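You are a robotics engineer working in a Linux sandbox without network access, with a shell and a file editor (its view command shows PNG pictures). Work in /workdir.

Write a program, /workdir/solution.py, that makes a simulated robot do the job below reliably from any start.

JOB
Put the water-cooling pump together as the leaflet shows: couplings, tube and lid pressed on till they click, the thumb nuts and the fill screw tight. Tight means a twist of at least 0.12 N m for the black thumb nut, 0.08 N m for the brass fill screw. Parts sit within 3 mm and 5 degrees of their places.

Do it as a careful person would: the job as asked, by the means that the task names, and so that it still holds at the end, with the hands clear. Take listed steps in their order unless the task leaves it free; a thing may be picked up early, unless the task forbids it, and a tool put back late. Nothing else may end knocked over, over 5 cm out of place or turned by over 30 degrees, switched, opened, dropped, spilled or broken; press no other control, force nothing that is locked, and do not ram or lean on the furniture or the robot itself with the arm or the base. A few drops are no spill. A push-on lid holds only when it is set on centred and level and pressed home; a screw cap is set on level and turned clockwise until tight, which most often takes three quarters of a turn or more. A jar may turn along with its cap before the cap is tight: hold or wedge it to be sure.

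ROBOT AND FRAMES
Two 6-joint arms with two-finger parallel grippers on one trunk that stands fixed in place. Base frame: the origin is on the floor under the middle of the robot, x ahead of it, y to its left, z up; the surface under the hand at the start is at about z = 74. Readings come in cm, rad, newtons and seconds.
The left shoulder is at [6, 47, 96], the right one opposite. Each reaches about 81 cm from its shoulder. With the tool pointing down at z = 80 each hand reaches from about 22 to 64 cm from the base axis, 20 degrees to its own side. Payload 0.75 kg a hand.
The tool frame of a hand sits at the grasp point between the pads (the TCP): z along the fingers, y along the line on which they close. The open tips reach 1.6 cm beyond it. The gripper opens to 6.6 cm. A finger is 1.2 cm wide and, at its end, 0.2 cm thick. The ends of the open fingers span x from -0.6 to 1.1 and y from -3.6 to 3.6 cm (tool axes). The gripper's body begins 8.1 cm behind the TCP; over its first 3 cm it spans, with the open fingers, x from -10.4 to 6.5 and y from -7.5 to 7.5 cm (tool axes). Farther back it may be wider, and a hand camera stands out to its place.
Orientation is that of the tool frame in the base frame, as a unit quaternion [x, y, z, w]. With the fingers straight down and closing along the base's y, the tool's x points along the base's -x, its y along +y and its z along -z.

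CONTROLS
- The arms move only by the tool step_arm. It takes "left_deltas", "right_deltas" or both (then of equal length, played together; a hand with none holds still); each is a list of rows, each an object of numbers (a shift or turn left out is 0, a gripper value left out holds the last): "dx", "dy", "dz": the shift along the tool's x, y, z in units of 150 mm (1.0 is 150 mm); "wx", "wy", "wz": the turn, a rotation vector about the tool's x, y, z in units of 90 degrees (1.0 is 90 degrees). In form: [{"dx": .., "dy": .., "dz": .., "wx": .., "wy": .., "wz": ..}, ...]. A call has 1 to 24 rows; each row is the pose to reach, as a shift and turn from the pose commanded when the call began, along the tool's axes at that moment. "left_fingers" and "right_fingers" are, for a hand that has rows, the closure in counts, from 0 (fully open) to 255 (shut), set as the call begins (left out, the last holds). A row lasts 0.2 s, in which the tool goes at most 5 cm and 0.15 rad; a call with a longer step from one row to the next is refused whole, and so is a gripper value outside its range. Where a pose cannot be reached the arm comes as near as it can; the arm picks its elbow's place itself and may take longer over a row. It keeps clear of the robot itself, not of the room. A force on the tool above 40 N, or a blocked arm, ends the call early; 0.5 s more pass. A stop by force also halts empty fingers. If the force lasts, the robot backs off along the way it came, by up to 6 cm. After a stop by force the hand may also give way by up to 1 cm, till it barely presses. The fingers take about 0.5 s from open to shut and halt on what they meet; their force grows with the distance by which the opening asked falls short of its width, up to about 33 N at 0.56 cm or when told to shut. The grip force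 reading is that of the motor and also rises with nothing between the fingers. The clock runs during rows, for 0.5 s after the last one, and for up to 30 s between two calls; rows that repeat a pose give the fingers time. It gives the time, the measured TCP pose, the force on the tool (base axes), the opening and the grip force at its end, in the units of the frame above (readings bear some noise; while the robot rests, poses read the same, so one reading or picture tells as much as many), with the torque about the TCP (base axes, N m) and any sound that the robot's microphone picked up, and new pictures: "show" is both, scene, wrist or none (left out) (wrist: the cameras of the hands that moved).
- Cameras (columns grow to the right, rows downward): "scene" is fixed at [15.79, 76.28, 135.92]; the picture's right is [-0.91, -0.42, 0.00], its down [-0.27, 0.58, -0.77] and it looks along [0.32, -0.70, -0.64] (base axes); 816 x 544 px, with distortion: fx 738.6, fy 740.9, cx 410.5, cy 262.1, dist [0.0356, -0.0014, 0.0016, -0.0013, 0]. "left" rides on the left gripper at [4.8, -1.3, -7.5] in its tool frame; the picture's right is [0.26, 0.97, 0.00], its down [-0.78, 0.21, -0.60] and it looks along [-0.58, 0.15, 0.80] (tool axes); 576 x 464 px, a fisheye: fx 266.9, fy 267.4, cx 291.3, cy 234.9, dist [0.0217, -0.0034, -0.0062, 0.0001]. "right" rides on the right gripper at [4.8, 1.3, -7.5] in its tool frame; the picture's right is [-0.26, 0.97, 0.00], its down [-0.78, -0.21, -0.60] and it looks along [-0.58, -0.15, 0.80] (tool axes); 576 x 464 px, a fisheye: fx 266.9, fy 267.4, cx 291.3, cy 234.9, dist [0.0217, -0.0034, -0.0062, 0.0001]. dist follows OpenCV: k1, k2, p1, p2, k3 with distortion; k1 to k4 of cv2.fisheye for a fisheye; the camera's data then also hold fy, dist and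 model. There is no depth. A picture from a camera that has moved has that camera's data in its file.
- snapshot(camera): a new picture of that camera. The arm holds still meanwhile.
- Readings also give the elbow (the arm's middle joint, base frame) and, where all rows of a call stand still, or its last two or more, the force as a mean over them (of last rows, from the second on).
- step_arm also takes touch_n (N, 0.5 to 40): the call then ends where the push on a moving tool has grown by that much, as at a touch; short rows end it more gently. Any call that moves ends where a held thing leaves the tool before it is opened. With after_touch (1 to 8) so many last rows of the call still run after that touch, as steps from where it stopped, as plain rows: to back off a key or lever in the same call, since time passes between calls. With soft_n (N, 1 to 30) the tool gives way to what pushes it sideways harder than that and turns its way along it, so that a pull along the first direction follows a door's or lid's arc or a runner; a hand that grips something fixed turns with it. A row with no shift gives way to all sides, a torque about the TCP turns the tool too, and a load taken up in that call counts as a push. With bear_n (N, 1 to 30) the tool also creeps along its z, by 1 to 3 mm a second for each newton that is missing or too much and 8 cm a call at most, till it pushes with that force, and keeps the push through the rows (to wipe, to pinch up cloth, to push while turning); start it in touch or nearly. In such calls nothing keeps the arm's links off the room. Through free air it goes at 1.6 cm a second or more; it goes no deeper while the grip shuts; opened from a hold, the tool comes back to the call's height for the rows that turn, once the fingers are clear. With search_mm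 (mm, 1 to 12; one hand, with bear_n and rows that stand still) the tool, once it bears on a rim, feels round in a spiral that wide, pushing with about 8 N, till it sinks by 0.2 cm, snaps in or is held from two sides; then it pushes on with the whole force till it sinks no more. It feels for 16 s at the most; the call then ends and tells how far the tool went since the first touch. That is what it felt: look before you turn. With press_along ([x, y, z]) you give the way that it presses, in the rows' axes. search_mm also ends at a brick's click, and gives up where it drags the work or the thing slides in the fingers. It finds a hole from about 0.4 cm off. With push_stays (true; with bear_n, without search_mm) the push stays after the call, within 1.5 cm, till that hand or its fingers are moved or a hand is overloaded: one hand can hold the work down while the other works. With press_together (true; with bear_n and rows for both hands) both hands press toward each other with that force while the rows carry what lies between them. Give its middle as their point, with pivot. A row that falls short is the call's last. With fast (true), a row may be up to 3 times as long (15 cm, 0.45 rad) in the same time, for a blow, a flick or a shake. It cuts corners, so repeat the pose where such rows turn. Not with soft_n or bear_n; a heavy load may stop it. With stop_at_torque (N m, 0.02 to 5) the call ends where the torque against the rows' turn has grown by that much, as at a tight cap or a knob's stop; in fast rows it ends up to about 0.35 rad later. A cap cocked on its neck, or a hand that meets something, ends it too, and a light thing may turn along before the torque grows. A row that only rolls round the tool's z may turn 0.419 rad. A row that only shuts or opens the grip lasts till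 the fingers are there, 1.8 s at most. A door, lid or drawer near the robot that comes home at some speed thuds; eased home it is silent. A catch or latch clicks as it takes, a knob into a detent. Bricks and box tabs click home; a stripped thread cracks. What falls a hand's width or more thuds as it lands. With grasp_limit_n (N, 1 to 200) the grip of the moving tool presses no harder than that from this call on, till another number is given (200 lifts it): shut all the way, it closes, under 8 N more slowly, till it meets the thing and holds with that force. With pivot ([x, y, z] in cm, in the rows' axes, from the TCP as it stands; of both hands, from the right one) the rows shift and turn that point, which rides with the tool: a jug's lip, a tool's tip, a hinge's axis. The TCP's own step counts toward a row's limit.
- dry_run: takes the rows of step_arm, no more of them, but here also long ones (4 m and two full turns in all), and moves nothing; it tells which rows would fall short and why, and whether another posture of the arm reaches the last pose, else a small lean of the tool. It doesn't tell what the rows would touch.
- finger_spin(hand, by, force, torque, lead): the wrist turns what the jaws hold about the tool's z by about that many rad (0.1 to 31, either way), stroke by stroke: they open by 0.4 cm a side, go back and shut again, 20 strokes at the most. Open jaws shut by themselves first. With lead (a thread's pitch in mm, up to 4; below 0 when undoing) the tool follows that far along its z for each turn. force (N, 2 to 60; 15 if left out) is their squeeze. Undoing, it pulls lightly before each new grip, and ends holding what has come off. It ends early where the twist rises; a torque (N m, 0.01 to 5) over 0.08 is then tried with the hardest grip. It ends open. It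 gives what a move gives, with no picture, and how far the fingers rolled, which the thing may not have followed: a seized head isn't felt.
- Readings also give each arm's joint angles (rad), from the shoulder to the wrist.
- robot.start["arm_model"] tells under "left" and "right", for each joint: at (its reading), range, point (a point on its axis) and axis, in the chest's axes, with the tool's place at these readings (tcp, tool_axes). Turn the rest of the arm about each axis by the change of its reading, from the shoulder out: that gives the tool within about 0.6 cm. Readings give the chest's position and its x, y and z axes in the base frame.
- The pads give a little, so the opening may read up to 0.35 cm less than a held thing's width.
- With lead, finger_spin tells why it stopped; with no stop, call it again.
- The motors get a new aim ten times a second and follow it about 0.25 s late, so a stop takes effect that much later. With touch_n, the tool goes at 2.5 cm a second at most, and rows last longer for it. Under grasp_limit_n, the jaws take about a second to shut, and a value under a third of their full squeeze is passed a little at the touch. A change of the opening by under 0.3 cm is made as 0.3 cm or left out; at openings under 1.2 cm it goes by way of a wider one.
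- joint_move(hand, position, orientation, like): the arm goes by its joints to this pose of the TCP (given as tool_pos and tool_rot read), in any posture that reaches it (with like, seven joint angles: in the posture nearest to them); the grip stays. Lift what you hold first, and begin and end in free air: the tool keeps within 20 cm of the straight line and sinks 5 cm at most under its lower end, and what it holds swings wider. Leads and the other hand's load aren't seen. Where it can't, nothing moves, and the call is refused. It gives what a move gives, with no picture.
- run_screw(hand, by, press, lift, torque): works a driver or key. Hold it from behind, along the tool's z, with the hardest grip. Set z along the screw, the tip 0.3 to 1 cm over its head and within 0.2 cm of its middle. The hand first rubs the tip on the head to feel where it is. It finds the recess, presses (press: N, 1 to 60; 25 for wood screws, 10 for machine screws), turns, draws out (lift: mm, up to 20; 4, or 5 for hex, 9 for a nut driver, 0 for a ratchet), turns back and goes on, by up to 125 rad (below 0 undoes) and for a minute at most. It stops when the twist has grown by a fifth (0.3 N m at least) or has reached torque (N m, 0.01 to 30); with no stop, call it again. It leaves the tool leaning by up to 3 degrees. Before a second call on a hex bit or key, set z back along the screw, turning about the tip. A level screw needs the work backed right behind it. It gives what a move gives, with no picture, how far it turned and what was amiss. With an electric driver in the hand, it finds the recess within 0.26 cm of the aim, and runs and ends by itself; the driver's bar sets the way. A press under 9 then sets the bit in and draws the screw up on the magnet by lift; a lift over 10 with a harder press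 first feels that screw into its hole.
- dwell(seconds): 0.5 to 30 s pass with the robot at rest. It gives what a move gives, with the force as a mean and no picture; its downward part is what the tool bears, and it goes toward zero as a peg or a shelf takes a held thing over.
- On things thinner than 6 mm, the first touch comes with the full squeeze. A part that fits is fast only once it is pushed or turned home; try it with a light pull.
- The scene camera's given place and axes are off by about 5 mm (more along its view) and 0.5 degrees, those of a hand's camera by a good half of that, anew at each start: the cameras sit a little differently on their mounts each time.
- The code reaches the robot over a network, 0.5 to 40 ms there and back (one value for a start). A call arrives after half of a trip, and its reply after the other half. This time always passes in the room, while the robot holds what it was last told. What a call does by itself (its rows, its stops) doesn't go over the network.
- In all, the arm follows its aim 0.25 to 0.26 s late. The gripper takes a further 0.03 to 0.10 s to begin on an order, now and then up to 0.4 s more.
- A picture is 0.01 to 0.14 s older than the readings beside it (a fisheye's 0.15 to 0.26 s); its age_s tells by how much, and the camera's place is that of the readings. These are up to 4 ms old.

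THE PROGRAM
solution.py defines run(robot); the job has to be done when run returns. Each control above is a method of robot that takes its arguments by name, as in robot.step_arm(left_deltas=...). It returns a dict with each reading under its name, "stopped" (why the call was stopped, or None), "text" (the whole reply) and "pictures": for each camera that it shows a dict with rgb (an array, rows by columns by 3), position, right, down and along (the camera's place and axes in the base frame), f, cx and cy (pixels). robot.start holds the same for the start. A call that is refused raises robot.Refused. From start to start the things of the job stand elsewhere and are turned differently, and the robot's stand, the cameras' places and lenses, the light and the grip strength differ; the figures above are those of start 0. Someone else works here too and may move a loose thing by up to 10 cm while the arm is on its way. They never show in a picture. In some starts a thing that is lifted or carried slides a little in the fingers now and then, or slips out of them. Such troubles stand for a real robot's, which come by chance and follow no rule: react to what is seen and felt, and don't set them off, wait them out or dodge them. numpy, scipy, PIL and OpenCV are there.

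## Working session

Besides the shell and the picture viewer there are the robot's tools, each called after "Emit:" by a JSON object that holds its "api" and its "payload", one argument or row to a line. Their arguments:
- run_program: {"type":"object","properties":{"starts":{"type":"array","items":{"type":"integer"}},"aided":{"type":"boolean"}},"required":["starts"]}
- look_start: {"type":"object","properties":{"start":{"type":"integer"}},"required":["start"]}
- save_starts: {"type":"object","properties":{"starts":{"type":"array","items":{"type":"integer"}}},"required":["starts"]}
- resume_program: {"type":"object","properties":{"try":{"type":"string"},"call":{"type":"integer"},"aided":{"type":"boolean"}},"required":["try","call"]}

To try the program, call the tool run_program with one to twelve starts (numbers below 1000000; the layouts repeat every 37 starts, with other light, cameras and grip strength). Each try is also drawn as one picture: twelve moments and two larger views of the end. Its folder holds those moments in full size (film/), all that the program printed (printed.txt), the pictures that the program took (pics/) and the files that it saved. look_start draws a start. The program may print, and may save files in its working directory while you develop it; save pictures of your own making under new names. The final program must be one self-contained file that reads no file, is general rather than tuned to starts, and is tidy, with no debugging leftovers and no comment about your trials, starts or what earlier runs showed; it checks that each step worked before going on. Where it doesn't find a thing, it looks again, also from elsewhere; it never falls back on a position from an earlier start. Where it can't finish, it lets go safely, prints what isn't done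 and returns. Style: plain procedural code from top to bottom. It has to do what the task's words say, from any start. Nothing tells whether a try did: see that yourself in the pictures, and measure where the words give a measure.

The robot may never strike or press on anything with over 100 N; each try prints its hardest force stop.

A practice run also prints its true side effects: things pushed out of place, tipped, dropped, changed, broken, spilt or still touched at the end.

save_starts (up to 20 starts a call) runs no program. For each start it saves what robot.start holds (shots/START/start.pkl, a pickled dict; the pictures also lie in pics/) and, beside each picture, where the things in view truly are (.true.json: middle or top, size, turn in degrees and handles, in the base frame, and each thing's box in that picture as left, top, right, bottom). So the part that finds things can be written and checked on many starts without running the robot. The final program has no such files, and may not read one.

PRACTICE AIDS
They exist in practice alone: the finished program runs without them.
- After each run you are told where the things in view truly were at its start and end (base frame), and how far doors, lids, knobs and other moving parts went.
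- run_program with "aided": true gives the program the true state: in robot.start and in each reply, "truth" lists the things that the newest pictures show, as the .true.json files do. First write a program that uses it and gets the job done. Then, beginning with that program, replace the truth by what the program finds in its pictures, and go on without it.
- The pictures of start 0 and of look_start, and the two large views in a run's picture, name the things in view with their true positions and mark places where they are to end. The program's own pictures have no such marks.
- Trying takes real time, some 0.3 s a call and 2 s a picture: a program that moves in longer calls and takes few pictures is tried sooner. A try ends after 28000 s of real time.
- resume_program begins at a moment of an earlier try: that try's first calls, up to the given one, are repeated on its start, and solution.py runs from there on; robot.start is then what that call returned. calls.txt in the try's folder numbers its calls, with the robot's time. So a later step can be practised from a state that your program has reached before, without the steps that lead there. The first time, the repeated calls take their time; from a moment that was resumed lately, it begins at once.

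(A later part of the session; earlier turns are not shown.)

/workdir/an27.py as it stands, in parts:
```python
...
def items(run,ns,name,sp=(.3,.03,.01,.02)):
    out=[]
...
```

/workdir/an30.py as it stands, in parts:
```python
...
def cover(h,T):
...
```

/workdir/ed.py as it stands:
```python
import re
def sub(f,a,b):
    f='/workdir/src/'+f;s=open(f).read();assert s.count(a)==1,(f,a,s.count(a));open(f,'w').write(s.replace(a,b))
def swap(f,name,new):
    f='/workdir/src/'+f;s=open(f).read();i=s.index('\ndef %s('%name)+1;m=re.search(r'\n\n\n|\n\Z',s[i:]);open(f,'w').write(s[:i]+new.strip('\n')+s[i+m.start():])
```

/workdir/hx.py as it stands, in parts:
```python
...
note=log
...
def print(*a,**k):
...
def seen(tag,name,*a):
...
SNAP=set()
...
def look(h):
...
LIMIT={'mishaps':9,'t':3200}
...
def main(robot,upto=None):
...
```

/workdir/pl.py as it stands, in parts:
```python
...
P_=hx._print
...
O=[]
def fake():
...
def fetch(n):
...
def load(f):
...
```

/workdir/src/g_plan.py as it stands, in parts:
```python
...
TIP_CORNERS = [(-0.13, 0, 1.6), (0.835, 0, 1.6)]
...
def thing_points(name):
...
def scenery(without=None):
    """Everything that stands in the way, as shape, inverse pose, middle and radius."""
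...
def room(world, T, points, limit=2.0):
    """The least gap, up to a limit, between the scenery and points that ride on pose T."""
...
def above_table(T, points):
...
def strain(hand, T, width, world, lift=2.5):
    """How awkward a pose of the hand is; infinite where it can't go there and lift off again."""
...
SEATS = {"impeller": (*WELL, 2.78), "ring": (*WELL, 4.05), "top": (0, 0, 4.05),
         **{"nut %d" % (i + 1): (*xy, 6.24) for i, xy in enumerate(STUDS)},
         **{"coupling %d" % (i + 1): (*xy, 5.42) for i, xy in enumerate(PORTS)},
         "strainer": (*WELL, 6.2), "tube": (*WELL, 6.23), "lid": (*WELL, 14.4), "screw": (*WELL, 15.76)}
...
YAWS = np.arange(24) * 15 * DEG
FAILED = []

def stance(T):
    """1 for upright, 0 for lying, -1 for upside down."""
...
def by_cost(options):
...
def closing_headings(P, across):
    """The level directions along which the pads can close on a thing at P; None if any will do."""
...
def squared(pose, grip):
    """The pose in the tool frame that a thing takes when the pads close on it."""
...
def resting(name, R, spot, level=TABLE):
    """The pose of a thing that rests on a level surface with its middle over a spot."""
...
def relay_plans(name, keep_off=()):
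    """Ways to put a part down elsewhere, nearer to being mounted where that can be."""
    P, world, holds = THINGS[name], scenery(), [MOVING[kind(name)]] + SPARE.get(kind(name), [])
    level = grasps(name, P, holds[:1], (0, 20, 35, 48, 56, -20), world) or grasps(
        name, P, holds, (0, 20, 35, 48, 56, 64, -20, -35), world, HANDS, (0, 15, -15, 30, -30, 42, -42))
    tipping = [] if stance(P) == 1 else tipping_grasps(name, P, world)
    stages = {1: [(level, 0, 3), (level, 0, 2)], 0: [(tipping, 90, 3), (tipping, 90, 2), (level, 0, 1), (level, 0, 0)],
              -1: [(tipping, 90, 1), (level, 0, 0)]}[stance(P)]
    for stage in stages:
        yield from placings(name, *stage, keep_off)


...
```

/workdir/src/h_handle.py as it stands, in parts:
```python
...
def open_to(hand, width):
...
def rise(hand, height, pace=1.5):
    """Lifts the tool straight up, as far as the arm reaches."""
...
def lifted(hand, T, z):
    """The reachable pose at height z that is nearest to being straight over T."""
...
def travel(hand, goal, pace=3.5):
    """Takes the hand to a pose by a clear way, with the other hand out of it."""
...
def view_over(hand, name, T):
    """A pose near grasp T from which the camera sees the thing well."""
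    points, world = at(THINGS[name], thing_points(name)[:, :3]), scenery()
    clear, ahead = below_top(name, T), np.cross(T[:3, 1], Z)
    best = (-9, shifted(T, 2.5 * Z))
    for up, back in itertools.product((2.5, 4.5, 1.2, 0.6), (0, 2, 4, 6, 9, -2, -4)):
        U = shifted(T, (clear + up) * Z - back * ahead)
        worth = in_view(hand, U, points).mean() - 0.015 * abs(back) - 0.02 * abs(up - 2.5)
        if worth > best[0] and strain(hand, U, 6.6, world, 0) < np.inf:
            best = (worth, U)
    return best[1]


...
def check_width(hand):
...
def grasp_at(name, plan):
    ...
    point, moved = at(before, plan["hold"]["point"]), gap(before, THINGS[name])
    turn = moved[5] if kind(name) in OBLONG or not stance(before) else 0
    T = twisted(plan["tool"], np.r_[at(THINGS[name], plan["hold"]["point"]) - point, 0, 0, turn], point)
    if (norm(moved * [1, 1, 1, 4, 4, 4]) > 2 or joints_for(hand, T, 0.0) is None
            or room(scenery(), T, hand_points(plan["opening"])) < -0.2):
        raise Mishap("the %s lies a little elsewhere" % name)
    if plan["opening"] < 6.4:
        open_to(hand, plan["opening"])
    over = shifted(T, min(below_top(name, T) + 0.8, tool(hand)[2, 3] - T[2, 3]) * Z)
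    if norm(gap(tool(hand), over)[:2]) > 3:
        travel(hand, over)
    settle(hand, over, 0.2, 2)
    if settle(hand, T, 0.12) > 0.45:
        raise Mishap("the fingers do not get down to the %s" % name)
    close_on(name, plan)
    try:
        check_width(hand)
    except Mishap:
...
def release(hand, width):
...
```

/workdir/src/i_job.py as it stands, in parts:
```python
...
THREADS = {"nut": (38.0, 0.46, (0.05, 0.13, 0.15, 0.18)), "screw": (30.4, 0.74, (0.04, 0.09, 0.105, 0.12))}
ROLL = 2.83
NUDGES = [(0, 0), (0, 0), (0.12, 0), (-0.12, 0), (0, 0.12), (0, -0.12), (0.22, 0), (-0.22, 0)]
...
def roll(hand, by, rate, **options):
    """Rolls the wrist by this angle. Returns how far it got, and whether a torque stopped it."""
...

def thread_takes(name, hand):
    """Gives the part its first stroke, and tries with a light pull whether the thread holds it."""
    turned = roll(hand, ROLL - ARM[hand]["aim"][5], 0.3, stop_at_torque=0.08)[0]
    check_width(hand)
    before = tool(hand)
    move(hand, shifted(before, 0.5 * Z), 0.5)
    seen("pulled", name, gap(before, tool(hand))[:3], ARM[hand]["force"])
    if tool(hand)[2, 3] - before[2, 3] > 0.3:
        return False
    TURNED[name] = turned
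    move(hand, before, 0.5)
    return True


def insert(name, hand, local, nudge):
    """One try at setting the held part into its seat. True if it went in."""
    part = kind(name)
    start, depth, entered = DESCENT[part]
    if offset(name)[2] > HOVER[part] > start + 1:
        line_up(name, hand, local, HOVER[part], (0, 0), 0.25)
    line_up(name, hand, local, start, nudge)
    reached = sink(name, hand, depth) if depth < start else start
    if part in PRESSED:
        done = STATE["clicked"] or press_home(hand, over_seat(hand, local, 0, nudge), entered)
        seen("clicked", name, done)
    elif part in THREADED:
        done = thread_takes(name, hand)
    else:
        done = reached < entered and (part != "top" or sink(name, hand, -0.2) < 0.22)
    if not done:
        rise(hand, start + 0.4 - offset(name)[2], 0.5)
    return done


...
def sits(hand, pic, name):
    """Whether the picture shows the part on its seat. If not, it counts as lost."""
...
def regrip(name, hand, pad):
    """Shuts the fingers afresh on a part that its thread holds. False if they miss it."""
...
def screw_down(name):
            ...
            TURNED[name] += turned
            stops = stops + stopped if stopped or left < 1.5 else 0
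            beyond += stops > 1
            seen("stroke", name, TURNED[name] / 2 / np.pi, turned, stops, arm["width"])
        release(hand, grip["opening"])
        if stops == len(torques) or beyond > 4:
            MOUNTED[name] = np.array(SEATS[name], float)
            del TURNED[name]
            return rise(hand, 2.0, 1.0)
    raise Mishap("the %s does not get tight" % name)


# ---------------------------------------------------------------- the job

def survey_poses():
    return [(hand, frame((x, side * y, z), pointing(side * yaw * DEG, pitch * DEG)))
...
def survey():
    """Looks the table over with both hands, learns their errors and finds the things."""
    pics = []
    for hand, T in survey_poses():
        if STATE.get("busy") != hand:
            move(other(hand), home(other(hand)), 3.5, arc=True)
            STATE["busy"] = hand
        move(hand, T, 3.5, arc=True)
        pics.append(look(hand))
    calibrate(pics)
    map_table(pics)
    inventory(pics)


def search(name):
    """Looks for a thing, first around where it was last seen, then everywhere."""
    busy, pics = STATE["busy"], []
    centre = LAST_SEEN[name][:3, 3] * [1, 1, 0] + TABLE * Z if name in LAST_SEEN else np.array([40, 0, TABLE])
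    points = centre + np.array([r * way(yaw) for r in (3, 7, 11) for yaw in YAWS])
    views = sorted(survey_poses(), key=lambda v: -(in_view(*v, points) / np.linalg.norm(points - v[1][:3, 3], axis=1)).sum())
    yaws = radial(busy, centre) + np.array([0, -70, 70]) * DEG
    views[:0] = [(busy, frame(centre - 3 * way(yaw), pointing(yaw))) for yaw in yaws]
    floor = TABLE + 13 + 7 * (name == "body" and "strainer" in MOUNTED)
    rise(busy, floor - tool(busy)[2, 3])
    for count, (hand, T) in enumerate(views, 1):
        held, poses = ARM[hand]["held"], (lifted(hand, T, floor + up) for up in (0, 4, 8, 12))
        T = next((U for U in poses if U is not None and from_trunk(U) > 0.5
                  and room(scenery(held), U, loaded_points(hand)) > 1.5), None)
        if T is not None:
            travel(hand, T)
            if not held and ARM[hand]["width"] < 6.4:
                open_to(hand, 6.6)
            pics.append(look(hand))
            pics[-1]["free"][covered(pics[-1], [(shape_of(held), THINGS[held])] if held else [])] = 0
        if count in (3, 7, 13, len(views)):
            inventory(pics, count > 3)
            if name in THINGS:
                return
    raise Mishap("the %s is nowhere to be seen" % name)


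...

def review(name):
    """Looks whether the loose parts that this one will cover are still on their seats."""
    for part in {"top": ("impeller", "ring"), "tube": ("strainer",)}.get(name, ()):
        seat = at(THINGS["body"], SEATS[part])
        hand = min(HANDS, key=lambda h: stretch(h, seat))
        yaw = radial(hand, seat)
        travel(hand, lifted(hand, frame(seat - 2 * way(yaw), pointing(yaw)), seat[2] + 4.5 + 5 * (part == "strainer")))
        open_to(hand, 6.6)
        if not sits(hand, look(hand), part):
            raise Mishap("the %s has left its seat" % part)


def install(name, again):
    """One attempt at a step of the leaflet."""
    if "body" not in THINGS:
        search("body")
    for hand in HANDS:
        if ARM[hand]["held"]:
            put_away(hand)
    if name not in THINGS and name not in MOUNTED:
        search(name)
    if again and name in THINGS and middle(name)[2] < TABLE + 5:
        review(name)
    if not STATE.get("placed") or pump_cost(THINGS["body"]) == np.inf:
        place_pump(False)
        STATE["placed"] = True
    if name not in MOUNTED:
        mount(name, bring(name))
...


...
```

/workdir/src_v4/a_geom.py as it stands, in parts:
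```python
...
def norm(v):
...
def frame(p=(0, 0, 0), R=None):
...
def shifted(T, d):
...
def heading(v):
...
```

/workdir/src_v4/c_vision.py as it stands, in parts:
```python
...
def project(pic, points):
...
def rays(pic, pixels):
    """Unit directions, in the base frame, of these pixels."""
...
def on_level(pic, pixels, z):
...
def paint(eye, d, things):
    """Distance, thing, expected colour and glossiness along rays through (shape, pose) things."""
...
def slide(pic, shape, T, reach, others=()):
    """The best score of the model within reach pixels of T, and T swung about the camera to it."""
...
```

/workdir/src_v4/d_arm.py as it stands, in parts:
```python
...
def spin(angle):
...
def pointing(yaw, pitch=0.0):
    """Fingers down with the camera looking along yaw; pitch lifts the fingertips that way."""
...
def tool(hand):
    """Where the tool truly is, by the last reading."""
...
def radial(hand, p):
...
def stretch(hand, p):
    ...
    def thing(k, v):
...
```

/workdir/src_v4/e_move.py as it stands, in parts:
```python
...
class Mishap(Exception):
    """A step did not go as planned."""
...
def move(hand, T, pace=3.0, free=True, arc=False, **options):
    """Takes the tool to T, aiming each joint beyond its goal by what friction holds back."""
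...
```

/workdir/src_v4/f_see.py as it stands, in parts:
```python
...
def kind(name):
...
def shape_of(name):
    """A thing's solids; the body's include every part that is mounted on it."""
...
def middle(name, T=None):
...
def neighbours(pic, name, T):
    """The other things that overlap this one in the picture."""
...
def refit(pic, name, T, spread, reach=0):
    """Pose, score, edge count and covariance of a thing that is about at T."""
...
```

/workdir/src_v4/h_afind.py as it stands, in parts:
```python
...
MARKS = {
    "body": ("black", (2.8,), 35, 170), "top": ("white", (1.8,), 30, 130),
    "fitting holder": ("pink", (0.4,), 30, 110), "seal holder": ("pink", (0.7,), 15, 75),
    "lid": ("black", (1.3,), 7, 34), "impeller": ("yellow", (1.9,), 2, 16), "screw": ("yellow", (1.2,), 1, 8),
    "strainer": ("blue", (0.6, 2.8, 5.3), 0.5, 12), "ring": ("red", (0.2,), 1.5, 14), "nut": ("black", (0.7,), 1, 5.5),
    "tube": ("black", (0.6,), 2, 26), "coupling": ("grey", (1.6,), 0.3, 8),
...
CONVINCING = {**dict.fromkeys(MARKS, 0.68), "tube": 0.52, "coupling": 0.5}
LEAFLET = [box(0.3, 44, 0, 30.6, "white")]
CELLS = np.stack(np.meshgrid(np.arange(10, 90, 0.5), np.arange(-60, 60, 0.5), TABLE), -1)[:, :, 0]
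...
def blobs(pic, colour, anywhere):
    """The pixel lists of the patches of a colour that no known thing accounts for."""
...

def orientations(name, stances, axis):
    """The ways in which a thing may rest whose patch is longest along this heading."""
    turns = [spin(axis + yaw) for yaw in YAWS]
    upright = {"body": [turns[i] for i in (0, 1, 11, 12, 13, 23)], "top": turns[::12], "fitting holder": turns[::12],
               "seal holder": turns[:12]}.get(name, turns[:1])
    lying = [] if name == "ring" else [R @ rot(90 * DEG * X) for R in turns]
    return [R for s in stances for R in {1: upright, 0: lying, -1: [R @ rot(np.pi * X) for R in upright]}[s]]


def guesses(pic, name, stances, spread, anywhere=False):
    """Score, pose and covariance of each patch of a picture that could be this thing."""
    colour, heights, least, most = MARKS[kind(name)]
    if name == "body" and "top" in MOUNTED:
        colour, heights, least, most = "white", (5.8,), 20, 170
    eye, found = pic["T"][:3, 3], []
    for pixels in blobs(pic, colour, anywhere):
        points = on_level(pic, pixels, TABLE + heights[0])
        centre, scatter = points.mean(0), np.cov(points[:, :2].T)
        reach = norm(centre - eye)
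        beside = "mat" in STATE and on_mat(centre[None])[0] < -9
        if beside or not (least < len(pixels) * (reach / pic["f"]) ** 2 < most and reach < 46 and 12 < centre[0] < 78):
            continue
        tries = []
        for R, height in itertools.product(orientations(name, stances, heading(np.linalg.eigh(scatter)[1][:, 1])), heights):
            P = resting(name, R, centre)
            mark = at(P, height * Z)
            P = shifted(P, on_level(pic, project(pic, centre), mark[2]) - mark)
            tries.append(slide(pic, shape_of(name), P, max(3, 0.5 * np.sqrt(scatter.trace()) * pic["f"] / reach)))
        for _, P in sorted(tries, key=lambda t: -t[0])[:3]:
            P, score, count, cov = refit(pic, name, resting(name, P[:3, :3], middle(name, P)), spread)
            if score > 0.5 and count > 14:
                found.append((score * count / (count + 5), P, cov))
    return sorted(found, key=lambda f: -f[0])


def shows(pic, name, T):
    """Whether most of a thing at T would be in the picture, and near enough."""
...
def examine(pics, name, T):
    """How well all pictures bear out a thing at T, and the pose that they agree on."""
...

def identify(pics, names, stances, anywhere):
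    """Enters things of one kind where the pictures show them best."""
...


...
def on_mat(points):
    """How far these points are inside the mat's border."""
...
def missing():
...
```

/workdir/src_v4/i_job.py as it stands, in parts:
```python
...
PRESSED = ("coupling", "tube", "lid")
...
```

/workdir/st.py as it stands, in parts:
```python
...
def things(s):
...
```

Emit:
{"api": "look_start", "payload": {
  "start": 25
}}

```text
t: 0.0
left_tool_pos: [32.95, 12.96, 103.89]
left_tool_rot: [0.002, 1.0, 0.009, -0.007]
left_wrist_force: [0.3, 0.3, 0.7]
left_moment: [0.02, -0.02, 0.01]
left_gripper_width: 6.61
left_finger_force: 0.1
left_joint angles: [0.901, 0.274, 0.0, 1.278, 0.0, 1.613, 0.897]
left_elbow: [14.58, 36.13, 123.29]
right_tool_pos: [41.71, -29.08, 98.69]
right_tool_rot: [-0.002, 1.0, -0.004, -0.009]
right_wrist_force: [-0.5, -0.4, 0.2]
right_moment: [0.0, 0.01, 0.02]
right_gripper_width: 6.61
right_finger_force: 0.0
right_joint angles: [0.466, 0.171, 0.0, 1.597, 0.0, 1.395, 0.461]
right_elbow: [15.79, -42.1, 124.5]
chest position: [-0.0, 0.0, 96.01]
chest axes: [[1.0, -0.0002, 0.0], [0.0002, 1.0, 0.0], [0.0, 0.0, 1.0]]
pictures: runs/045_start25/pics/000_scene.png, runs/045_start25/pics/000_right.png, runs/045_start25/pics/000_left.png
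```

View /workdir/runs/045_start25/pics/000_scene.png

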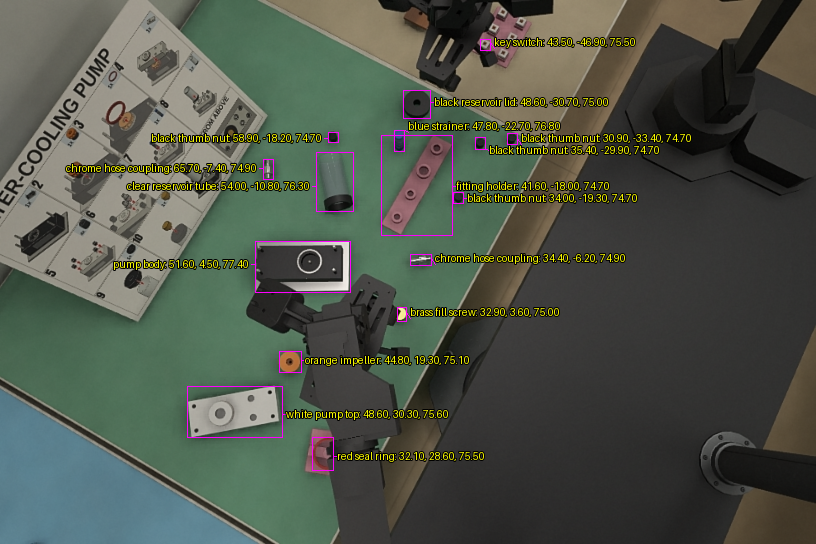

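```bash
cd /workdir; python3 - <<'E'
import st
for s in (25,20):
  for t in st.things(s):
    if t['name'] in('leaflet','chrome hose coupling','clear reservoir tube'): print(s,t)
import numpy as np
print([(s,t['centre'][:2],t['yaw']) for s in range(37) for t in st.things(s) if t['name']=='leaflet'])
print(sorted([(t['centre'][0],s,t['name'][:8]) for s in range(37) for t in st.things(s) if t['name'] in ('chrome hose coupling','black thumb nut','clear reservoir tube','brass fill screw','black reservoir lid','blue strainer','orange impeller')])[-10:])
E
```

```text
25 {'name': 'chrome hose coupling', 'centre': [34.4, -6.2, 74.9], 'size': [1.8, 1.8, 3.5], 'yaw': 36.0, 'tilt': 90, 'foot_top_z': [74.0, 75.8], 'box': [410, 254, 431, 265]}
25 {'name': 'chrome hose coupling', 'centre': [65.7, -7.4, 74.9], 'size': [1.8, 1.8, 3.5], 'yaw': -57.0, 'tilt': 90, 'foot_top_z': [74.0, 75.8], 'box': [263, 159, 273, 179]}
25 {'name': 'clear reservoir tube', 'centre': [54.0, -10.8, 76.3], 'size': [4.9, 4.8, 9.0], 'yaw': 41.0, 'tilt': 91, 'foot_top_z': [73.9, 78.8], 'box': [316, 152, 353, 211]}
20 {'name': 'chrome hose coupling', 'centre': [27.1, 7.6, 74.9], 'size': [1.8, 1.8, 3.5], 'yaw': 91.0, 'tilt': 90, 'foot_top_z': [74.0, 75.8], 'box': [374, 336, 395, 351]}
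20 {'name': 'chrome hose coupling', 'centre': [48.1, -12.1, 74.9], 'size': [1.8, 1.8, 3.5], 'yaw': 88.0, 'tilt': 90, 'foot_top_z': [74.0, 75.8], 'box': [531, 284, 551, 298]}
20 {'name': 'clear reservoir tube', 'centre': [22.0, -22.2, 76.3], 'size': [4.9, 4.8, 9.0], 'yaw': 179.0, 'tilt': 91, 'foot_top_z': [73.9, 78.8], 'box': [505, 430, 573, 489]}
[]
[(62.3, 19, 'clear re'), (62.4, 13, 'orange i'), (62.5, 32, 'black th'), (63.0, 1, 'clear re'), (63.0, 29, 'brass fi'), (63.6, 33, 'black th'), (63.7, 10, 'clear re'), (64.3, 15, 'black th'), (65.7, 25, 'chrome h'), (65.9, 13, 'black th')]
```

```bash
cd /workdir; cat > /tmp/p.py <<'E'
import sys; sys.path.insert(0,'/workdir')
from ed import *
swap('g_plan.py','grasps','''
def upward(T):
    """The steepest direction along the pads of a tool at T, scaled to a rise of one."""
    up = Z - T[2, 1] * T[:3, 1]
    return up / up[2]


def grasps(name, P, holds, pitches, world, hands=HANDS, slants=((0, 0),)):
    """The ways to take a thing that rests at P, the best first. A slant is a skew and a sideways lean in degrees."""
    found = []
    for grip in holds:
        (x, z), lines = grip["pad"], closing_headings(P, grip["across"])
        rolls = not stance(P) and grip["across"] is None
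        yaws = [(yaw, 0, 0) for yaw in YAWS] if lines is None else [
            (line + (90 + skew) * DEG, skew, lean) for line in lines for skew, lean in slants if rolls or not lean]
        for hand, pitch, (yaw, skew, lean), y in itertools.product(hands, pitches, yaws, {grip["side"], -grip["side"]}):
            R = rot(lean * DEG * way(yaw)) @ pointing(yaw, pitch * DEG)
            opening = min(6.6, grip["opening"] + abs(skew) / 30)
            point, pad = at(P, grip["point"]), [0.35 + 0.35 * np.sign(pitch * grip["side"]) if pitch else x, y, z]
            T = frame(point - R @ pad, R)
            tips = at(T, TIP_CORNERS)[:, 2].min() - abs(R[2, 1]) * (opening / 2 + 0.23)
            T = shifted(T, max(0, TABLE + grip["floor"] - tips) * upward(T))
            if lean and at(inv(T), point)[2] > 1.35:
                continue
            cost = strain(hand, T, opening, world) + abs(pitch) / 30 + abs(skew) / 15 + abs(lean) / 20
            if cost < np.inf:
                cost += 0.4 * (grip is not holds[0])
                cost += 2 * sum(h == hand and norm(gap(U, T) * [1, 1, 1, 3, 3, 3]) < 1.5 for h, U in FAILED)
                found.append({"cost": cost, "hand": hand, "tool": T, "pitch": pitch, "skew": skew, "hold": grip,
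                              "opening": opening, "grip": squared(inv(T) @ P, grip), "place": None})
    return by_cost(found)
''')
sub('g_plan.py','world, HANDS, (0, 15, -15, 30, -30, 42, -42))','world, HANDS, SLANTS)')
sub('g_plan.py','FAILED = []','SLANTS = [(skew, 0) for skew in (30, -30, 42, -42)] + list(itertools.product((0, 15, -15), (0, 12, -12, 21, -21, 30, -30)))\nFAILED = []')
sub('h_handle.py','tool(hand)[2, 3] - T[2, 3]) * Z)\n    if norm(gap','tool(hand)[2, 3] - T[2, 3]) * upward(T))\n    if norm(gap')
sub('h_handle.py','U = shifted(T, (clear + up) * Z - back * ahead)','U = shifted(T, (clear + up) * upward(T) - back * ahead)')
sub('h_handle.py','best = (-9, shifted(T, 2.5 * Z))','best = (-9, shifted(T, 2.5 * upward(T)))')

swap('h_afind.py','orientations','''
def orientations(name, stances, axis):
    """The ways in which a thing may rest whose patch is longest along this heading."""
    turns = [spin(axis + yaw) for yaw in YAWS]
    upright = {"body": [turns[i] for i in (0, 1, 11, 12, 13, 23)], "top": turns[::12], "fitting holder": turns[::12],
               "seal holder": turns[:12]}.get(name, turns[:1])
    lying = [] if name == "ring" else [R @ rot(90 * DEG * X) for R in turns]
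    leaning = [rot(tilt * DEG * way(yaw)) @ R for tilt in (25, 50, 72, 108, 130, 155) for yaw in YAWS[::2]
               for R in upright]
    ways = {1: upright, 0: lying, -1: [R @ rot(np.pi * X) for R in upright], ASKEW: leaning}
    return [R for s in stances for R in ways[s]]


def support(pic, pixel):
    """The height at which the ray of a pixel meets a known thing or the table."""
    eye, ray = pic["T"][:3, 3], rays(pic, pixel)
    depth = paint(eye, ray[None], [(shape_of(name), T) for name, T in THINGS.items()])[0][0]
    return max(TABLE, eye[2] - depth * abs(ray[2]))
''')
swap('h_afind.py','guesses','''
def guesses(pic, name, stances, spread, anywhere=False):
    """Score, pose and covariance of each patch of a picture that could be this thing."""
    colour, heights, least, most = MARKS[kind(name)]
    if name == "body" and "top" in MOUNTED:
        colour, heights, least, most = "white", (5.8,), 20, 170
    eye, found = pic["T"][:3, 3], []
    for pixels in blobs(pic, colour, anywhere):
        floor = support(pic, pixels.mean(0)) if ASKEW in stances else TABLE
        points = on_level(pic, pixels, floor + heights[0])
        centre, scatter = points.mean(0), np.cov(points[:, :2].T)
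        reach = norm(centre - eye)
        beside = "mat" in STATE and on_mat(centre[None])[0] < -9
        if beside or not (least < len(pixels) * (reach / pic["f"]) ** 2 < most and reach < 46 and 12 < centre[0] < 78):
            continue
        tries, axis = [], heading(np.linalg.eigh(scatter)[1][:, 1])
        for R, height in itertools.product(orientations(name, stances, axis), heights):
            P = resting(name, R, centre, floor)
            mark = at(P, height * Z)
            P = shifted(P, on_level(pic, project(pic, centre), mark[2]) - mark)
            tries.append(slide(pic, shape_of(name), P, max(3, 0.5 * np.sqrt(scatter.trace()) * pic["f"] / reach)))
        for _, P in sorted(tries, key=lambda t: -t[0])[:3]:
            P, score, count, cov = refit(pic, name, resting(name, P[:3, :3], middle(name, P), floor), spread)
            if score > 0.5 and count > 14:
                found.append((score * count / (count + 5), P, cov))
    return sorted(found, key=lambda f: -f[0])
''')
swap('h_afind.py','identify','''
def triangulate(pics, name, T, cov):
    """The pose, with height and tilt, that the pictures together give a thing that is about at T."""
    shape, noise = shape_of(name), np.diag([0.08, 0.08, 0.08, 0.03, 0.03, 0.03]) ** 2
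    for reach, pic in itertools.product((9, 4), [pic for pic in pics if shows(pic, name, T)]):
        near = neighbours(pic, name, T)
        U, score, _, known = fit(pic, shape, slide(pic, shape, T, reach, near)[1], (T, middle(name, T), cov + noise), near)
        if score > CONVINCING[kind(name)] - 0.1:
            T, cov = U, known
    return T


def on_seat(name, T):
    """Whether a part at T is on its seat, or stands in it."""
    if name not in SEATS or "body" not in THINGS or T[2, 2] < 0.97:
        return False
    return norm((at(inv(THINGS["body"]), T[:3, 3]) - SEATS[name] - 0.3 * Z) / [0.45, 0.45, 0.9]) < 1


def identify(pics, names, stances, anywhere):
    """Enters things of one kind where the pictures show them best."""
    name, tried, askew = names[0], [], ASKEW in stances
    spread = (0.5, 0.8, 0.2, 0.15) if askew else (0.5, 0.08, 0.005, 0.15)
    found = [g for pic in pics for g in guesses(pic, name, stances, spread, anywhere)]
    if askew and name in LAST_SEEN and "body" in THINGS:
        found.append((1, THINGS["body"] @ frame(SEATS[name] + 0.3 * Z), np.diag([0.2, 0.2, 0.4, 0.1, 0.1, 0.02]) ** 2))
    for _, P, cov in sorted(found, key=lambda f: -f[0]):
        P = P if askew else resting(name, P[:3, :3], middle(name, P))
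        if len(tried) < 8 + 4 * len(names) and all(norm(gap(t[0], P) * [1, 1, 1, 2, 2, 2]) > 0.8 for t in tried):
            tried.append((P, *examine(pics, name, triangulate(pics, name, P, cov) if askew else P)))
    for _, score, P in sorted(tried, key=lambda t: -t[1] - 0.04 * (stance(t[2]) == stances[0])):
        note("seen", name, score, middle(name, P), P[:3, 2])
        apart = on_seat(name, P) or room(scenery(), P, np.r_[middle(name, frame()), 0][None]) > 0.5
        if names and apart and score > CONVINCING[kind(name)] and above_table(P, thing_points(name)) > -0.4:
            THINGS[names.pop(0)] = P
''')
swap('h_afind.py','inventory','''
def inventory(pics, effort):
    """Enters the things that are missing: 1 on the mat, 2 also beside it or tipped over, 3 also askew or perched."""
    if "ring" not in THINGS and "ring" not in MOUNTED and "seal holder" in THINGS:
        score, P = examine(pics, "ring", shifted(THINGS["seal holder"], 1.33 * Z))
        if score > 0.68:
            THINGS["ring"] = P
    for stage, part in itertools.product(range(effort), MARKS):
        names = [name for name in missing() if kind(name) == part]
        if names and (stage < 2 or names[0] in SEATS):
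            lost = names[0] in LAST_SEEN
            usual = stance(LAST_SEEN[names[0]]) if lost else int(part not in ("tube", "coupling"))
            others = [s for s in (1, 0, -1) if s != usual and (stage or lost) and names[0] in SEATS]
            identify(pics, names, [usual] + others + [ASKEW] * (stage == 2), stage > 0)
''')
sub('h_afind.py','LEAFLET = [','ASKEW = 2\nLEAFLET = [')
sub('i_job.py','    inventory(pics)\n','    inventory(pics, 3)\n')
sub('i_job.py','inventory(pics, count > 3)','inventory(pics, 3 if count > 3 else 1)')
E
python3 /tmp/p.py; python3 - <<'E'
import st
print([(s,t['name'],t['centre'],t['tilt'],t['yaw']) for s in range(37) for t in st.things(s) if 'tilt' in t and min(t['tilt'],abs(t['tilt']-90))>2.5])
E
for f in ck/bad_*; do :; done; cat > /tmp/q.py <<'E'
import sys; sys.path.insert(0,'/workdir')
from pl import *
fake()
for f in sorted(glob.glob('ck/bad_*')):
    n=load(f);t=time.time()
    try: fetch(n)
    except Mishap: O.append('FAIL')
    P_(f[7:-4],''.join(O),round(time.time()-t,1),end=' | ')
E
python3 /tmp/q.py; rm -f log.txt; cat sv.py an36.py
```

```text
[(33, 'chrome hose coupling', [41.5, -19.1, 74.9], 93, 175.0)]
0_tube_1 .r~*.r^L 0.6 | 13_nut 1_2 FAIL 0.1 | 13_screw_1 FAIL 0.1 | 15_top_1 .l*.r.r.r.r.rFAIL 0.4 | 15_tube_0 .r.r^R 0.5 | 15_tube_1 .r.r^R 0.5 | 15_tube_3 .r~.r^R 0.4 | 1_tube_0 FAIL 0.2 | 1_tube_2 .l~.l^L 0.4 | 1_tube_3 .l.l^L 0.5 | 20_tube_x .r.l^L 0.7 | 25_coupling 2_0 FAIL 0.1 | 25_coupling 2_1 FAIL 0.1 | 25_coupling 2_2 FAIL 0.1 | 25_coupling 2_x FAIL 0.1 | 25_tube_1 .r.r^.lL 0.5 | 28_coupling 1_0 FAIL 0.1 | 29_screw_0 FAIL 0.1 | 2_tube_2 .l.l^L 0.6 | 2_tube_3 .l*.l^L 0.5 | 35_tube_2 .r.r^L 0.4 | 4_screw_2 FAIL 0.1 | 7_tube_2 .r~*.r^L 0.6 | from ex import *
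import dv
SV=[130,131,132,133,123,114,136,107,105,111,113,125]
def load_survey(s,run='037'):
    D=pickle.load(open(f'/workdir/runs/{run}_start{s}/survey.pkl','rb'));st=D['start']
    THINGS.clear();STATE.pop('mat',0);MOUNTED.clear();OBSTACLES.clear();SIGHTINGS.clear()
    for h in HANDS: read_arm_model(st,h)
    read(st);L=list(st['truth'])
    for v in D['views']:
        for t in v['truth']:
            if not any(o['name']==t['name'] and o['centre']==t['centre'] for o in L): L.append(t)
    D['L']=L;D['truth']=from_truth(L)
    return D
def truth_calibrated(s):
    D=load_survey(s)
    for h in HANDS: sc,M=find_mount(h,D['start']['pictures'][h]);ARM[h]['mount']=ARM[h]['seen mount']=M
    THINGS.update(D['truth']);pics=[]
    for v in D['views']:
        h=v['hand'];pic=develop(v['hand'],v['shot']);T=forward(h,v['q']);pic.update(hand=h,q=v['q'],T=T@ARM[h]['mount']);hide_fingers(pic,T,v['w']);pics.append(pic)
    for it in range(3):
        S=[]
        for pic in pics:
            h=pic['hand'];pic['T']=forward(h,pic['q']+ARM[h]['zero'])@ARM[h]['mount']
            for n in('body','top','fitting holder','seal holder','impeller','lid'):
                if n not in THINGS or not is_free(pic,project(pic,middle(n))[None])[0] or norm(middle(n)-pic['T'][:3,3])>45: continue
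                T,sc,k,cov=refit(pic,n,THINGS[n],(2,1,.06,.08),40 if it==0 else 6)
                if sc>.6 and k>25: S.append(sighting(pic,n,T,cov))
        THINGS.update(adjust(S,THINGS,HANDS))
    for pic in pics: h=pic['hand'];pic['T']=forward(h,pic['q']+ARM[h]['zero'])@ARM[h]['mount']
    return D,pics,S
CAL=pickle.load(open('/workdir/svcal.pkl','rb')) if os.path.exists('/workdir/svcal.pkl') else {}
def gauge(s,D):
    A=np.array([D['truth'][n][:2,3] for n in ('body','top','fitting holder','seal holder','impeller','lid')]);B=np.array([CAL[s]['things'][n][:2,3] for n in ('body','top','fitting holder','seal holder','impeller','lid')])
    a,b=A-A.mean(0),B-B.mean(0);th=np.arctan2((a[:,0]*b[:,1]-a[:,1]*b[:,0]).sum(),(a*b).sum());R=spin(th)
    return frame(np.r_[B.mean(0),0]-R@np.r_[A.mean(0),0],R)
def cal_pics(s):
    D=load_survey(s);pics=[];G=gauge(s,D)
    for h in HANDS: ARM[h].update(zero=CAL[s]['zero'][h],mount=CAL[s]['mount'][h])
    THINGS.update({n:G@T for n,T in D['truth'].items()})
    for v,T in zip(D['views'],CAL[s]['T']):
        pic=develop(v['hand'],v['shot']);pic.update(hand=v['hand'],q=v['q'],T=T);hide_fingers(pic,T@inv(ARM[v['hand']]['mount']),v['w']);pics.append(pic)
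    return D,pics
def fresh_pics(s,run='037'):
    D=load_survey(s,run);pics=[]
    for h in HANDS: sc,M=find_mount(h,D['start']['pictures'][h]);ARM[h]['mount']=ARM[h]['seen mount']=M
    for v in D['views']:
        h=v['hand'];pic=develop(h,v['shot']);T=forward(h,v['q']);pic.update(hand=h,q=v['q'],T=T@ARM[h]['mount']);hide_fingers(pic,T,v['w']);pics.append(pic)
    return D,pics
def compare(D):
    K=[n for n in LANDMARKS if n in THINGS];A=np.array([D['truth'][n][:2,3] for n in K]);B=np.array([THINGS[n][:2,3] for n in K])
    a,b=A-A.mean(0),B-B.mean(0);th=np.arctan2((a[:,0]*b[:,1]-a[:,1]*b[:,0]).sum(),(a*b).sum());R=spin(th)
    G=frame(np.r_[B.mean(0),0]-R@np.r_[A.mean(0),0],R);out=[];worst=0
    for n,T in D['truth'].items():
        T=G@T;C=[m for m in THINGS if kind(m)==kind(n)]
        if not C: out.append(n+' MISSING');continue
        m=min(C,key=lambda m:norm(middle(m)-middle(n,T)));d=norm(middle(m)-middle(n,T));ax=0 if kind(n) in OBLONG else 2;an=angle_between(T[:3,ax],THINGS[m][:3,ax])/DEG
        if d>.5 or an>8: out.append(f'{n} {d:.1f}cm {an:.0f}deg')
        else: worst=max(worst,d)
    lf=[t for t in D['L'] if t['name']=='leaflet']
    if lf and 'leaflet' in OBSTACLES:
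        y=(lf[0]['yaw']+90)*DEG;T=G@frame(np.r_[lf[0]['centre'][:2],74]-9.65*way(y),spin(y)@nod(30*DEG));out.append('leaflet '+str(gap(T,OBSTACLES['leaflet'][1])[[0,1,5]]))
    return round(worst,2),out
from sv import *
verbose=len(sys.argv)>1
if not verbose: dv.note=lambda *a:None
for s in eval(sys.argv[1]) if verbose else SV:
    D,pics=fresh_pics(s);t0=time.time();dv.calibrate(pics);t1=time.time();map_table(pics)
    t2=time.time();inventory(pics);print(s,missing(),compare(D),np.round([t1-t0,t2-t1,time.time()-t2]),flush=True)
```

```bash
cd /workdir; cat > /tmp/p.py <<'E'
import sys; sys.path.insert(0,'/workdir')
from ed import *
swap('i_job.py','thread_takes','''
def resists(hand):
    """Whether a thread holds the part in the fingers against a light pull."""
    before = tool(hand)
    move(hand, shifted(before, 0.55 * Z), 0.5)
    note("pulled", gap(before, tool(hand))[:3], ARM[hand]["force"])
    held = tool(hand)[2, 3] - before[2, 3] < 0.28
    move(hand, before, 0.5)
    return held
''')
sub('i_job.py','''        done = thread_takes(name, hand)
''','''        turned = roll(hand, ROLL - ARM[hand]["aim"][5], 0.3, stop_at_torque=0.08)[0]
        check_width(hand)
        done = resists(hand)
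        seen("threaded", name, done)
        if done:
            TURNED[name] = turned
''')
sub('i_job.py','''            return rise(hand, 2.0, 1.0)
    raise Mishap("the %s does not get tight" % name)''','''            return rise(hand, 2.0, 1.0)
    if not (regrip(name, hand, 0.35) and resists(hand)):
        THINGS[name] = THINGS["body"] @ frame(SEATS[name] + length * Z)
        del MOUNTED[name], TURNED[name]
        STATE["loose"] = name
    release(hand, grip["opening"])
    raise Mishap("the %s does not get tight" % name)''')
swap('i_job.py','review','''
def review(name):
    """Goes to look whether a part that nothing holds is on its seat."""
    seat = at(THINGS["body"], SEATS[name])
    hand = min(HANDS, key=lambda h: stretch(h, seat))
    yaw, height = radial(hand, seat), {"strainer": 9.5, "top": 7}.get(name, 4.5)
    travel(hand, lifted(hand, frame(seat - 2 * way(yaw), pointing(yaw)), seat[2] + height))
    open_to(hand, 6.6)
    return sits(hand, look(hand), name)


def take_stock(name):
    """After a mishap: carries on with a part that has got onto its seat, or checks the loose ones that it will cover."""
    P = THINGS[name]
    if not on_seat(name, P):
        for part in COVERS.get(name, ()) if middle(name)[2] < TABLE + 5 else ():
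            if not review(part):
                raise Mishap("the %s has left its seat" % part)
    elif kind(name) in THREADED and STATE.pop("loose", None) != name:
        MOUNTED[name], TURNED[name] = np.array(SEATS[name], float), 0.0
        del THINGS[name]
    elif kind(name) not in THREADED + PRESSED and not review(name):
        THINGS[name] = P
''')
sub('i_job.py','''    if again and name in THINGS and middle(name)[2] < TABLE + 5:
        review(name)
''','''    if again and name in THINGS:
        take_stock(name)
''')
sub('i_job.py','ROLL = 2.83','COVERS = {"top": ("impeller", "ring"), "tube": ("strainer",)}\nROLL = 2.83')
E
python3 /tmp/p.py; cat > solution.py <<'E'
import sys; sys.path.insert(0,'/workdir')
import hx
def run(robot):
    hx.SNAP.update(('sunk','stroke','clicked','released','squeezed'))
    hx.LIMIT.update(mishaps=5,t=1100)
    todo=['top','coupling 1','coupling 2','tube']
    hx.undone=lambda:[n for n in todo if n not in hx.MOUNTED or n in hx.TURNED]
    hx.COVERS.clear()
    hx.main(robot)
E
python3 -c "import hx"
```

```text
(no output)
```

Emit:
{"api": "run_program", "payload": {
  "starts": [3,20,25,33],
  "aided": true
}}

```text
start 3: the program ran to its end; ended at 654 s after 380 calls; force stops 0; side effects: none; picture: runs/046_start3/film.png
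truly, at the start (base frame, cm): pump body middle [36.8, -5.0, 77.4], turned 146.0 degrees; orange impeller middle [37.3, 9.8, 75.1], turned 148.0 degrees; red seal ring middle [38.1, 20.2, 75.5], turned -72.0 degrees; white pump top middle [55.8, 13.0, 75.6], turned 50.0 degrees; blue strainer middle [25.8, -27.0, 76.8], turned 86.0 degrees; black thumb nut middle [52.8, -12.0, 74.7], turned 46.0 degrees; black thumb nut middle [33.8, -17.6, 74.7], turned -137.0 degrees; black thumb nut middle [53.4, -42.4, 74.7], turned -56.0 degrees; black thumb nut middle [30.2, -25.3, 74.7], turned 104.0 degrees; chrome hose coupling middle [38.5, -43.1, 74.9], turned -56.0 degrees; chrome hose coupling middle [59.8, -13.2, 74.9], turned -44.0 degrees; clear reservoir tube middle [49.9, -20.5, 76.3], turned 22.0 degrees; black reservoir lid middle [31.7, -31.7, 75.0], turned 132.0 degrees; brass fill screw middle [48.3, -29.3, 75.0], turned -141.0 degrees; fitting holder middle [41.6, -28.0, 74.7], turned -90.0 degrees; seal holder middle [38.1, 20.2, 74.9], turned -72.0 degrees
truly, at the end (base frame, cm): pump body middle [33.9, -3.3, 77.4], turned 104.0 degrees; orange impeller middle [37.3, 9.8, 75.1], turned 148.0 degrees; red seal ring middle [38.1, 20.2, 75.5], turned -72.0 degrees; white pump top middle [33.9, -3.4, 79.6], turned 104.0 degrees; blue strainer middle [25.8, -27.0, 76.8], turned 86.0 degrees; black thumb nut middle [52.8, -12.0, 74.7], turned 46.0 degrees; black thumb nut middle [33.8, -17.6, 74.7], turned -137.0 degrees; black thumb nut middle [53.4, -42.4, 74.7], turned -56.0 degrees; black thumb nut middle [30.2, -25.3, 74.7], turned 104.0 degrees; chrome hose coupling middle [31.7, -0.8, 81.1], turned 140.0 degrees; chrome hose coupling middle [34.6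, -0.1, 81.1], turned 154.0 degrees; clear reservoir tube middle [34.3, -5.1, 84.7], turned -171.0 degrees; black reservoir lid middle [31.7, -31.7, 75.0], turned 132.0 degrees; brass fill screw middle [48.3, -29.3, 75.0], turned -141.0 degrees; key switch middle [39.7, -56.9, 75.5], turned -90.0 degrees; key switch middle [43.5, -56.9, 75.5], turned -90.0 degrees
4 mounted; 0 mishaps

start 20: the program ran to its end; ended at 745 s after 427 calls; force stops 0; side effects: none; picture: runs/046_start20/film.png
truly, at the start (base frame, cm): pump body middle [43.9, 14.7, 77.4], turned -70.0 degrees; orange impeller middle [24.2, 15.3, 75.1], turned 40.0 degrees; red seal ring middle [38.5, 31.2, 75.5], turned -77.0 degrees; white pump top middle [52.4, 36.9, 75.6], turned -173.0 degrees; blue strainer middle [45.3, -25.0, 76.8], turned 149.0 degrees; black thumb nut middle [47.1, -1.5, 74.7], turned 172.0 degrees; black thumb nut middle [34.5, 7.5, 74.7], turned -80.0 degrees; black thumb nut middle [42.9, -17.5, 74.7], turned -39.0 degrees; black thumb nut middle [34.1, 11.9, 74.7], turned 135.0 degrees; chrome hose coupling middle [27.1, 7.6, 74.9], turned 91.0 degrees; chrome hose coupling middle [48.1, -12.1, 74.9], turned 88.0 degrees; clear reservoir tube middle [22.0, -22.2, 76.3], turned 179.0 degrees; black reservoir lid middle [61.3, -11.2, 75.0], turned 85.0 degrees; brass fill screw middle [23.3, -3.7, 75.0], turned -47.0 degrees; seal holder middle [38.5, 31.2, 74.9], turned -77.0 degrees; fitting holder middle [36.6, -13.0, 74.7], turned -90.0 degrees
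truly, at the end (base frame, cm): pump body middle [43.9, 14.7, 77.4], turned -70.0 degrees; orange impeller middle [24.2, 15.3, 75.1], turned 40.0 degrees; red seal ring middle [38.5, 31.2, 75.5], turned -77.0 degrees; white pump top middle [43.9, 14.7, 79.6], turned -70.0 degrees; blue strainer middle [45.3, -25.0, 76.8], turned 149.0 degrees; black thumb nut middle [47.1, -1.5, 74.7], turned 172.0 degrees; black thumb nut middle [34.5, 7.5, 74.7], turned -80.0 degrees; black thumb nut middle [42.9, -17.5, 74.7], turned -39.0 degrees; black thumb nut middle [34.1, 11.9, 74.7], turned 135.0 degrees; chrome hose coupling middle [43.5, 11.4, 81.2], turned -105.0 degrees; chrome hose coupling middle [46.3, 12.4, 81.1], turned 110.0 degrees; clear reservoir tube middle [43.3, 16.4, 84.7], turned 70.0 degrees; black reservoir lid middle [61.3, -11.2, 75.0], turned 85.0 degrees; brass fill screw middle [23.3, -3.7, 75.0], turned -47.0 degrees; key switch middle [34.7, -41.9, 75.5], turned -90.0 degrees; key switch middle [34.7, -45.5, 75.5], turned -90.0 degrees
4 mounted; 1 mishaps

start 25: the program ran to its end; ended at 455 s after 253 calls; force stops 0; side effects: none; picture: runs/046_start25/film.png
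truly, at the start (base frame, cm): pump body middle [51.6, 4.5, 77.4], turned 30.0 degrees; orange impeller middle [44.8, 19.3, 75.1], turned -175.0 degrees; red seal ring middle [32.1, 28.6, 75.5], turned -70.0 degrees; white pump top middle [48.6, 30.3, 75.6], turned -141.0 degrees; blue strainer middle [47.8, -22.7, 76.8], turned -126.0 degrees; black thumb nut middle [58.9, -18.2, 74.7], turned -107.0 degrees; black thumb nut middle [30.9, -33.4, 74.7], turned 16.0 degrees; black thumb nut middle [35.4, -29.9, 74.7], turned 37.0 degrees; black thumb nut middle [34.0, -19.3, 74.7], turned -122.0 degrees; chrome hose coupling middle [34.4, -6.2, 74.9], turned 36.0 degrees; chrome hose coupling middle [65.7, -7.4, 74.9], turned -57.0 degrees; clear reservoir tube middle [54.0, -10.8, 76.3], turned 41.0 degrees; black reservoir lid middle [48.6, -30.7, 75.0], turned 39.0 degrees; brass fill screw middle [32.9, 3.6, 75.0], turned 68.0 degrees; fitting holder middle [41.6, -18.0, 74.7], turned -90.0 degrees; key switch middle [43.5, -46.9, 75.5], turned -90.0 degrees
truly, at the end (base frame, cm): pump body middle [34.0, 0.5, 77.4], turned 86.0 degrees; orange impeller middle [44.8, 19.3, 75.1], turned -175.0 degrees; red seal ring middle [32.1, 28.6, 75.5], turned -70.0 degrees; white pump top middle [34.0, 0.4, 79.6], turned 87.0 degrees; blue strainer middle [47.8, -22.7, 76.8], turned -126.0 degrees; black thumb nut middle [58.9, -18.2, 74.7], turned -107.0 degrees; black thumb nut middle [30.9, -33.4, 74.7], turned 16.0 degrees; black thumb nut middle [35.4, -29.9, 74.7], turned 37.0 degrees; black thumb nut middle [34.0, -19.3, 74.7], turned -122.0 degrees; chrome hose coupling middle [32.6, 3.4, 81.2], turned 153.0 degrees; chrome hose coupling middle [65.7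, -7.4, 74.9], turned -57.0 degrees; clear reservoir tube middle [54.0, -10.8, 76.3], turned 41.0 degrees; black reservoir lid middle [48.6, -30.7, 75.0], turned 39.0 degrees; brass fill screw middle [30.6, -13.7, 75.0], turned 61.0 degrees; fitting holder middle [41.6, -18.0, 74.7], turned -90.0 degrees; seal holder middle [32.1, 28.6, 74.9], turned -70.0 degrees
n run
    assemble()
    ~~~~~~~~^^
  File "/workdir/src/i_job.py", line 405, in assemble
    mark(name)
    ~~~~^^^^^^
  File "/workdir/hx.py", line 62, in mark
    if len(LAST.get('msgs',[]))>=LIMIT['mishaps'] or LAST['t']>LIMIT['t']: raise RuntimeError('dev guard')
                                                                           ^^^^^^^^^^^^^^^^^^^^^^^^^^^^^^^
RuntimeError: dev guard

2 mounted; 4 mishaps

start 33: the program ran to its end; ended at 663 s after 380 calls; force stops 0; side effects: none; picture: runs/046_start33/film.png
truly, at the start (base frame, cm): pump body middle [50.3, 1.1, 77.4], turned -88.0 degrees; orange impeller middle [49.7, 16.0, 75.1], turned 61.0 degrees; red seal ring middle [47.1, 29.4, 75.5], turned -104.0 degrees; white pump top middle [63.4, 25.5, 75.6], turned -37.0 degrees; blue strainer middle [61.9, -18.3, 76.8], turned 133.0 degrees; black thumb nut middle [36.0, 14.8, 74.7], turned 121.0 degrees; black thumb nut middle [58.3, 12.6, 74.7], turned 31.0 degrees; black thumb nut middle [63.6, -32.2, 74.7], turned -49.0 degrees; black thumb nut middle [34.3, 9.3, 74.7], turned 51.0 degrees; chrome hose coupling middle [43.3, 16.9, 74.9], turned -126.0 degrees; chrome hose coupling middle [41.5, -19.1, 74.9], turned 175.0 degrees; clear reservoir tube middle [37.9, -4.6, 76.3], turned -173.0 degrees; black reservoir lid middle [31.9, -28.0, 75.0],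 turned -129.0 degrees; brass fill screw middle [58.6, -34.7, 75.0], turned -28.0 degrees; seal holder middle [47.1, 29.4, 74.9], turned -104.0 degrees; fitting holder middle [45.0, -19.2, 74.7], turned -87.0 degrees
truly, at the end (base frame, cm): pump body middle [44.4, 16.2, 77.4], turned -51.0 degrees; orange impeller middle [51.3, 39.1, 75.1], turned 82.0 degrees; red seal ring middle [47.1, 29.4, 75.5], turned -104.0 degrees; white pump top middle [44.4, 16.2, 79.6], turned -51.0 degrees; blue strainer middle [61.9, -18.3, 76.8], turned 133.0 degrees; black thumb nut middle [36.0, 14.8, 74.7], turned 121.0 degrees; black thumb nut middle [58.3, 12.6, 74.7], turned 31.0 degrees; black thumb nut middle [63.6, -32.2, 74.7], turned -49.0 degrees; black thumb nut middle [34.3, 9.3, 74.7], turned 51.0 degrees; chrome hose coupling middle [47.4, 14.8, 81.2], turned -96.0 degrees; chrome hose coupling middle [45.1, 12.9, 81.1], turned 45.0 degrees; clear reservoir tube middle [43.2, 17.6, 84.7], turned 82.0 degrees; black reservoir lid middle [31.9, -28.0, 75.0], turned -129.0 degrees; brass fill screw middle [58.6, -34.7, 75.0], turned -28.0 degrees; key switch middle [44.7, -46.9, 75.5], turned -90.0 degrees; key switch middle [44.7, -50.5, 75.5], turned -90.0 degrees
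4 mounted; 1 mishaps
```

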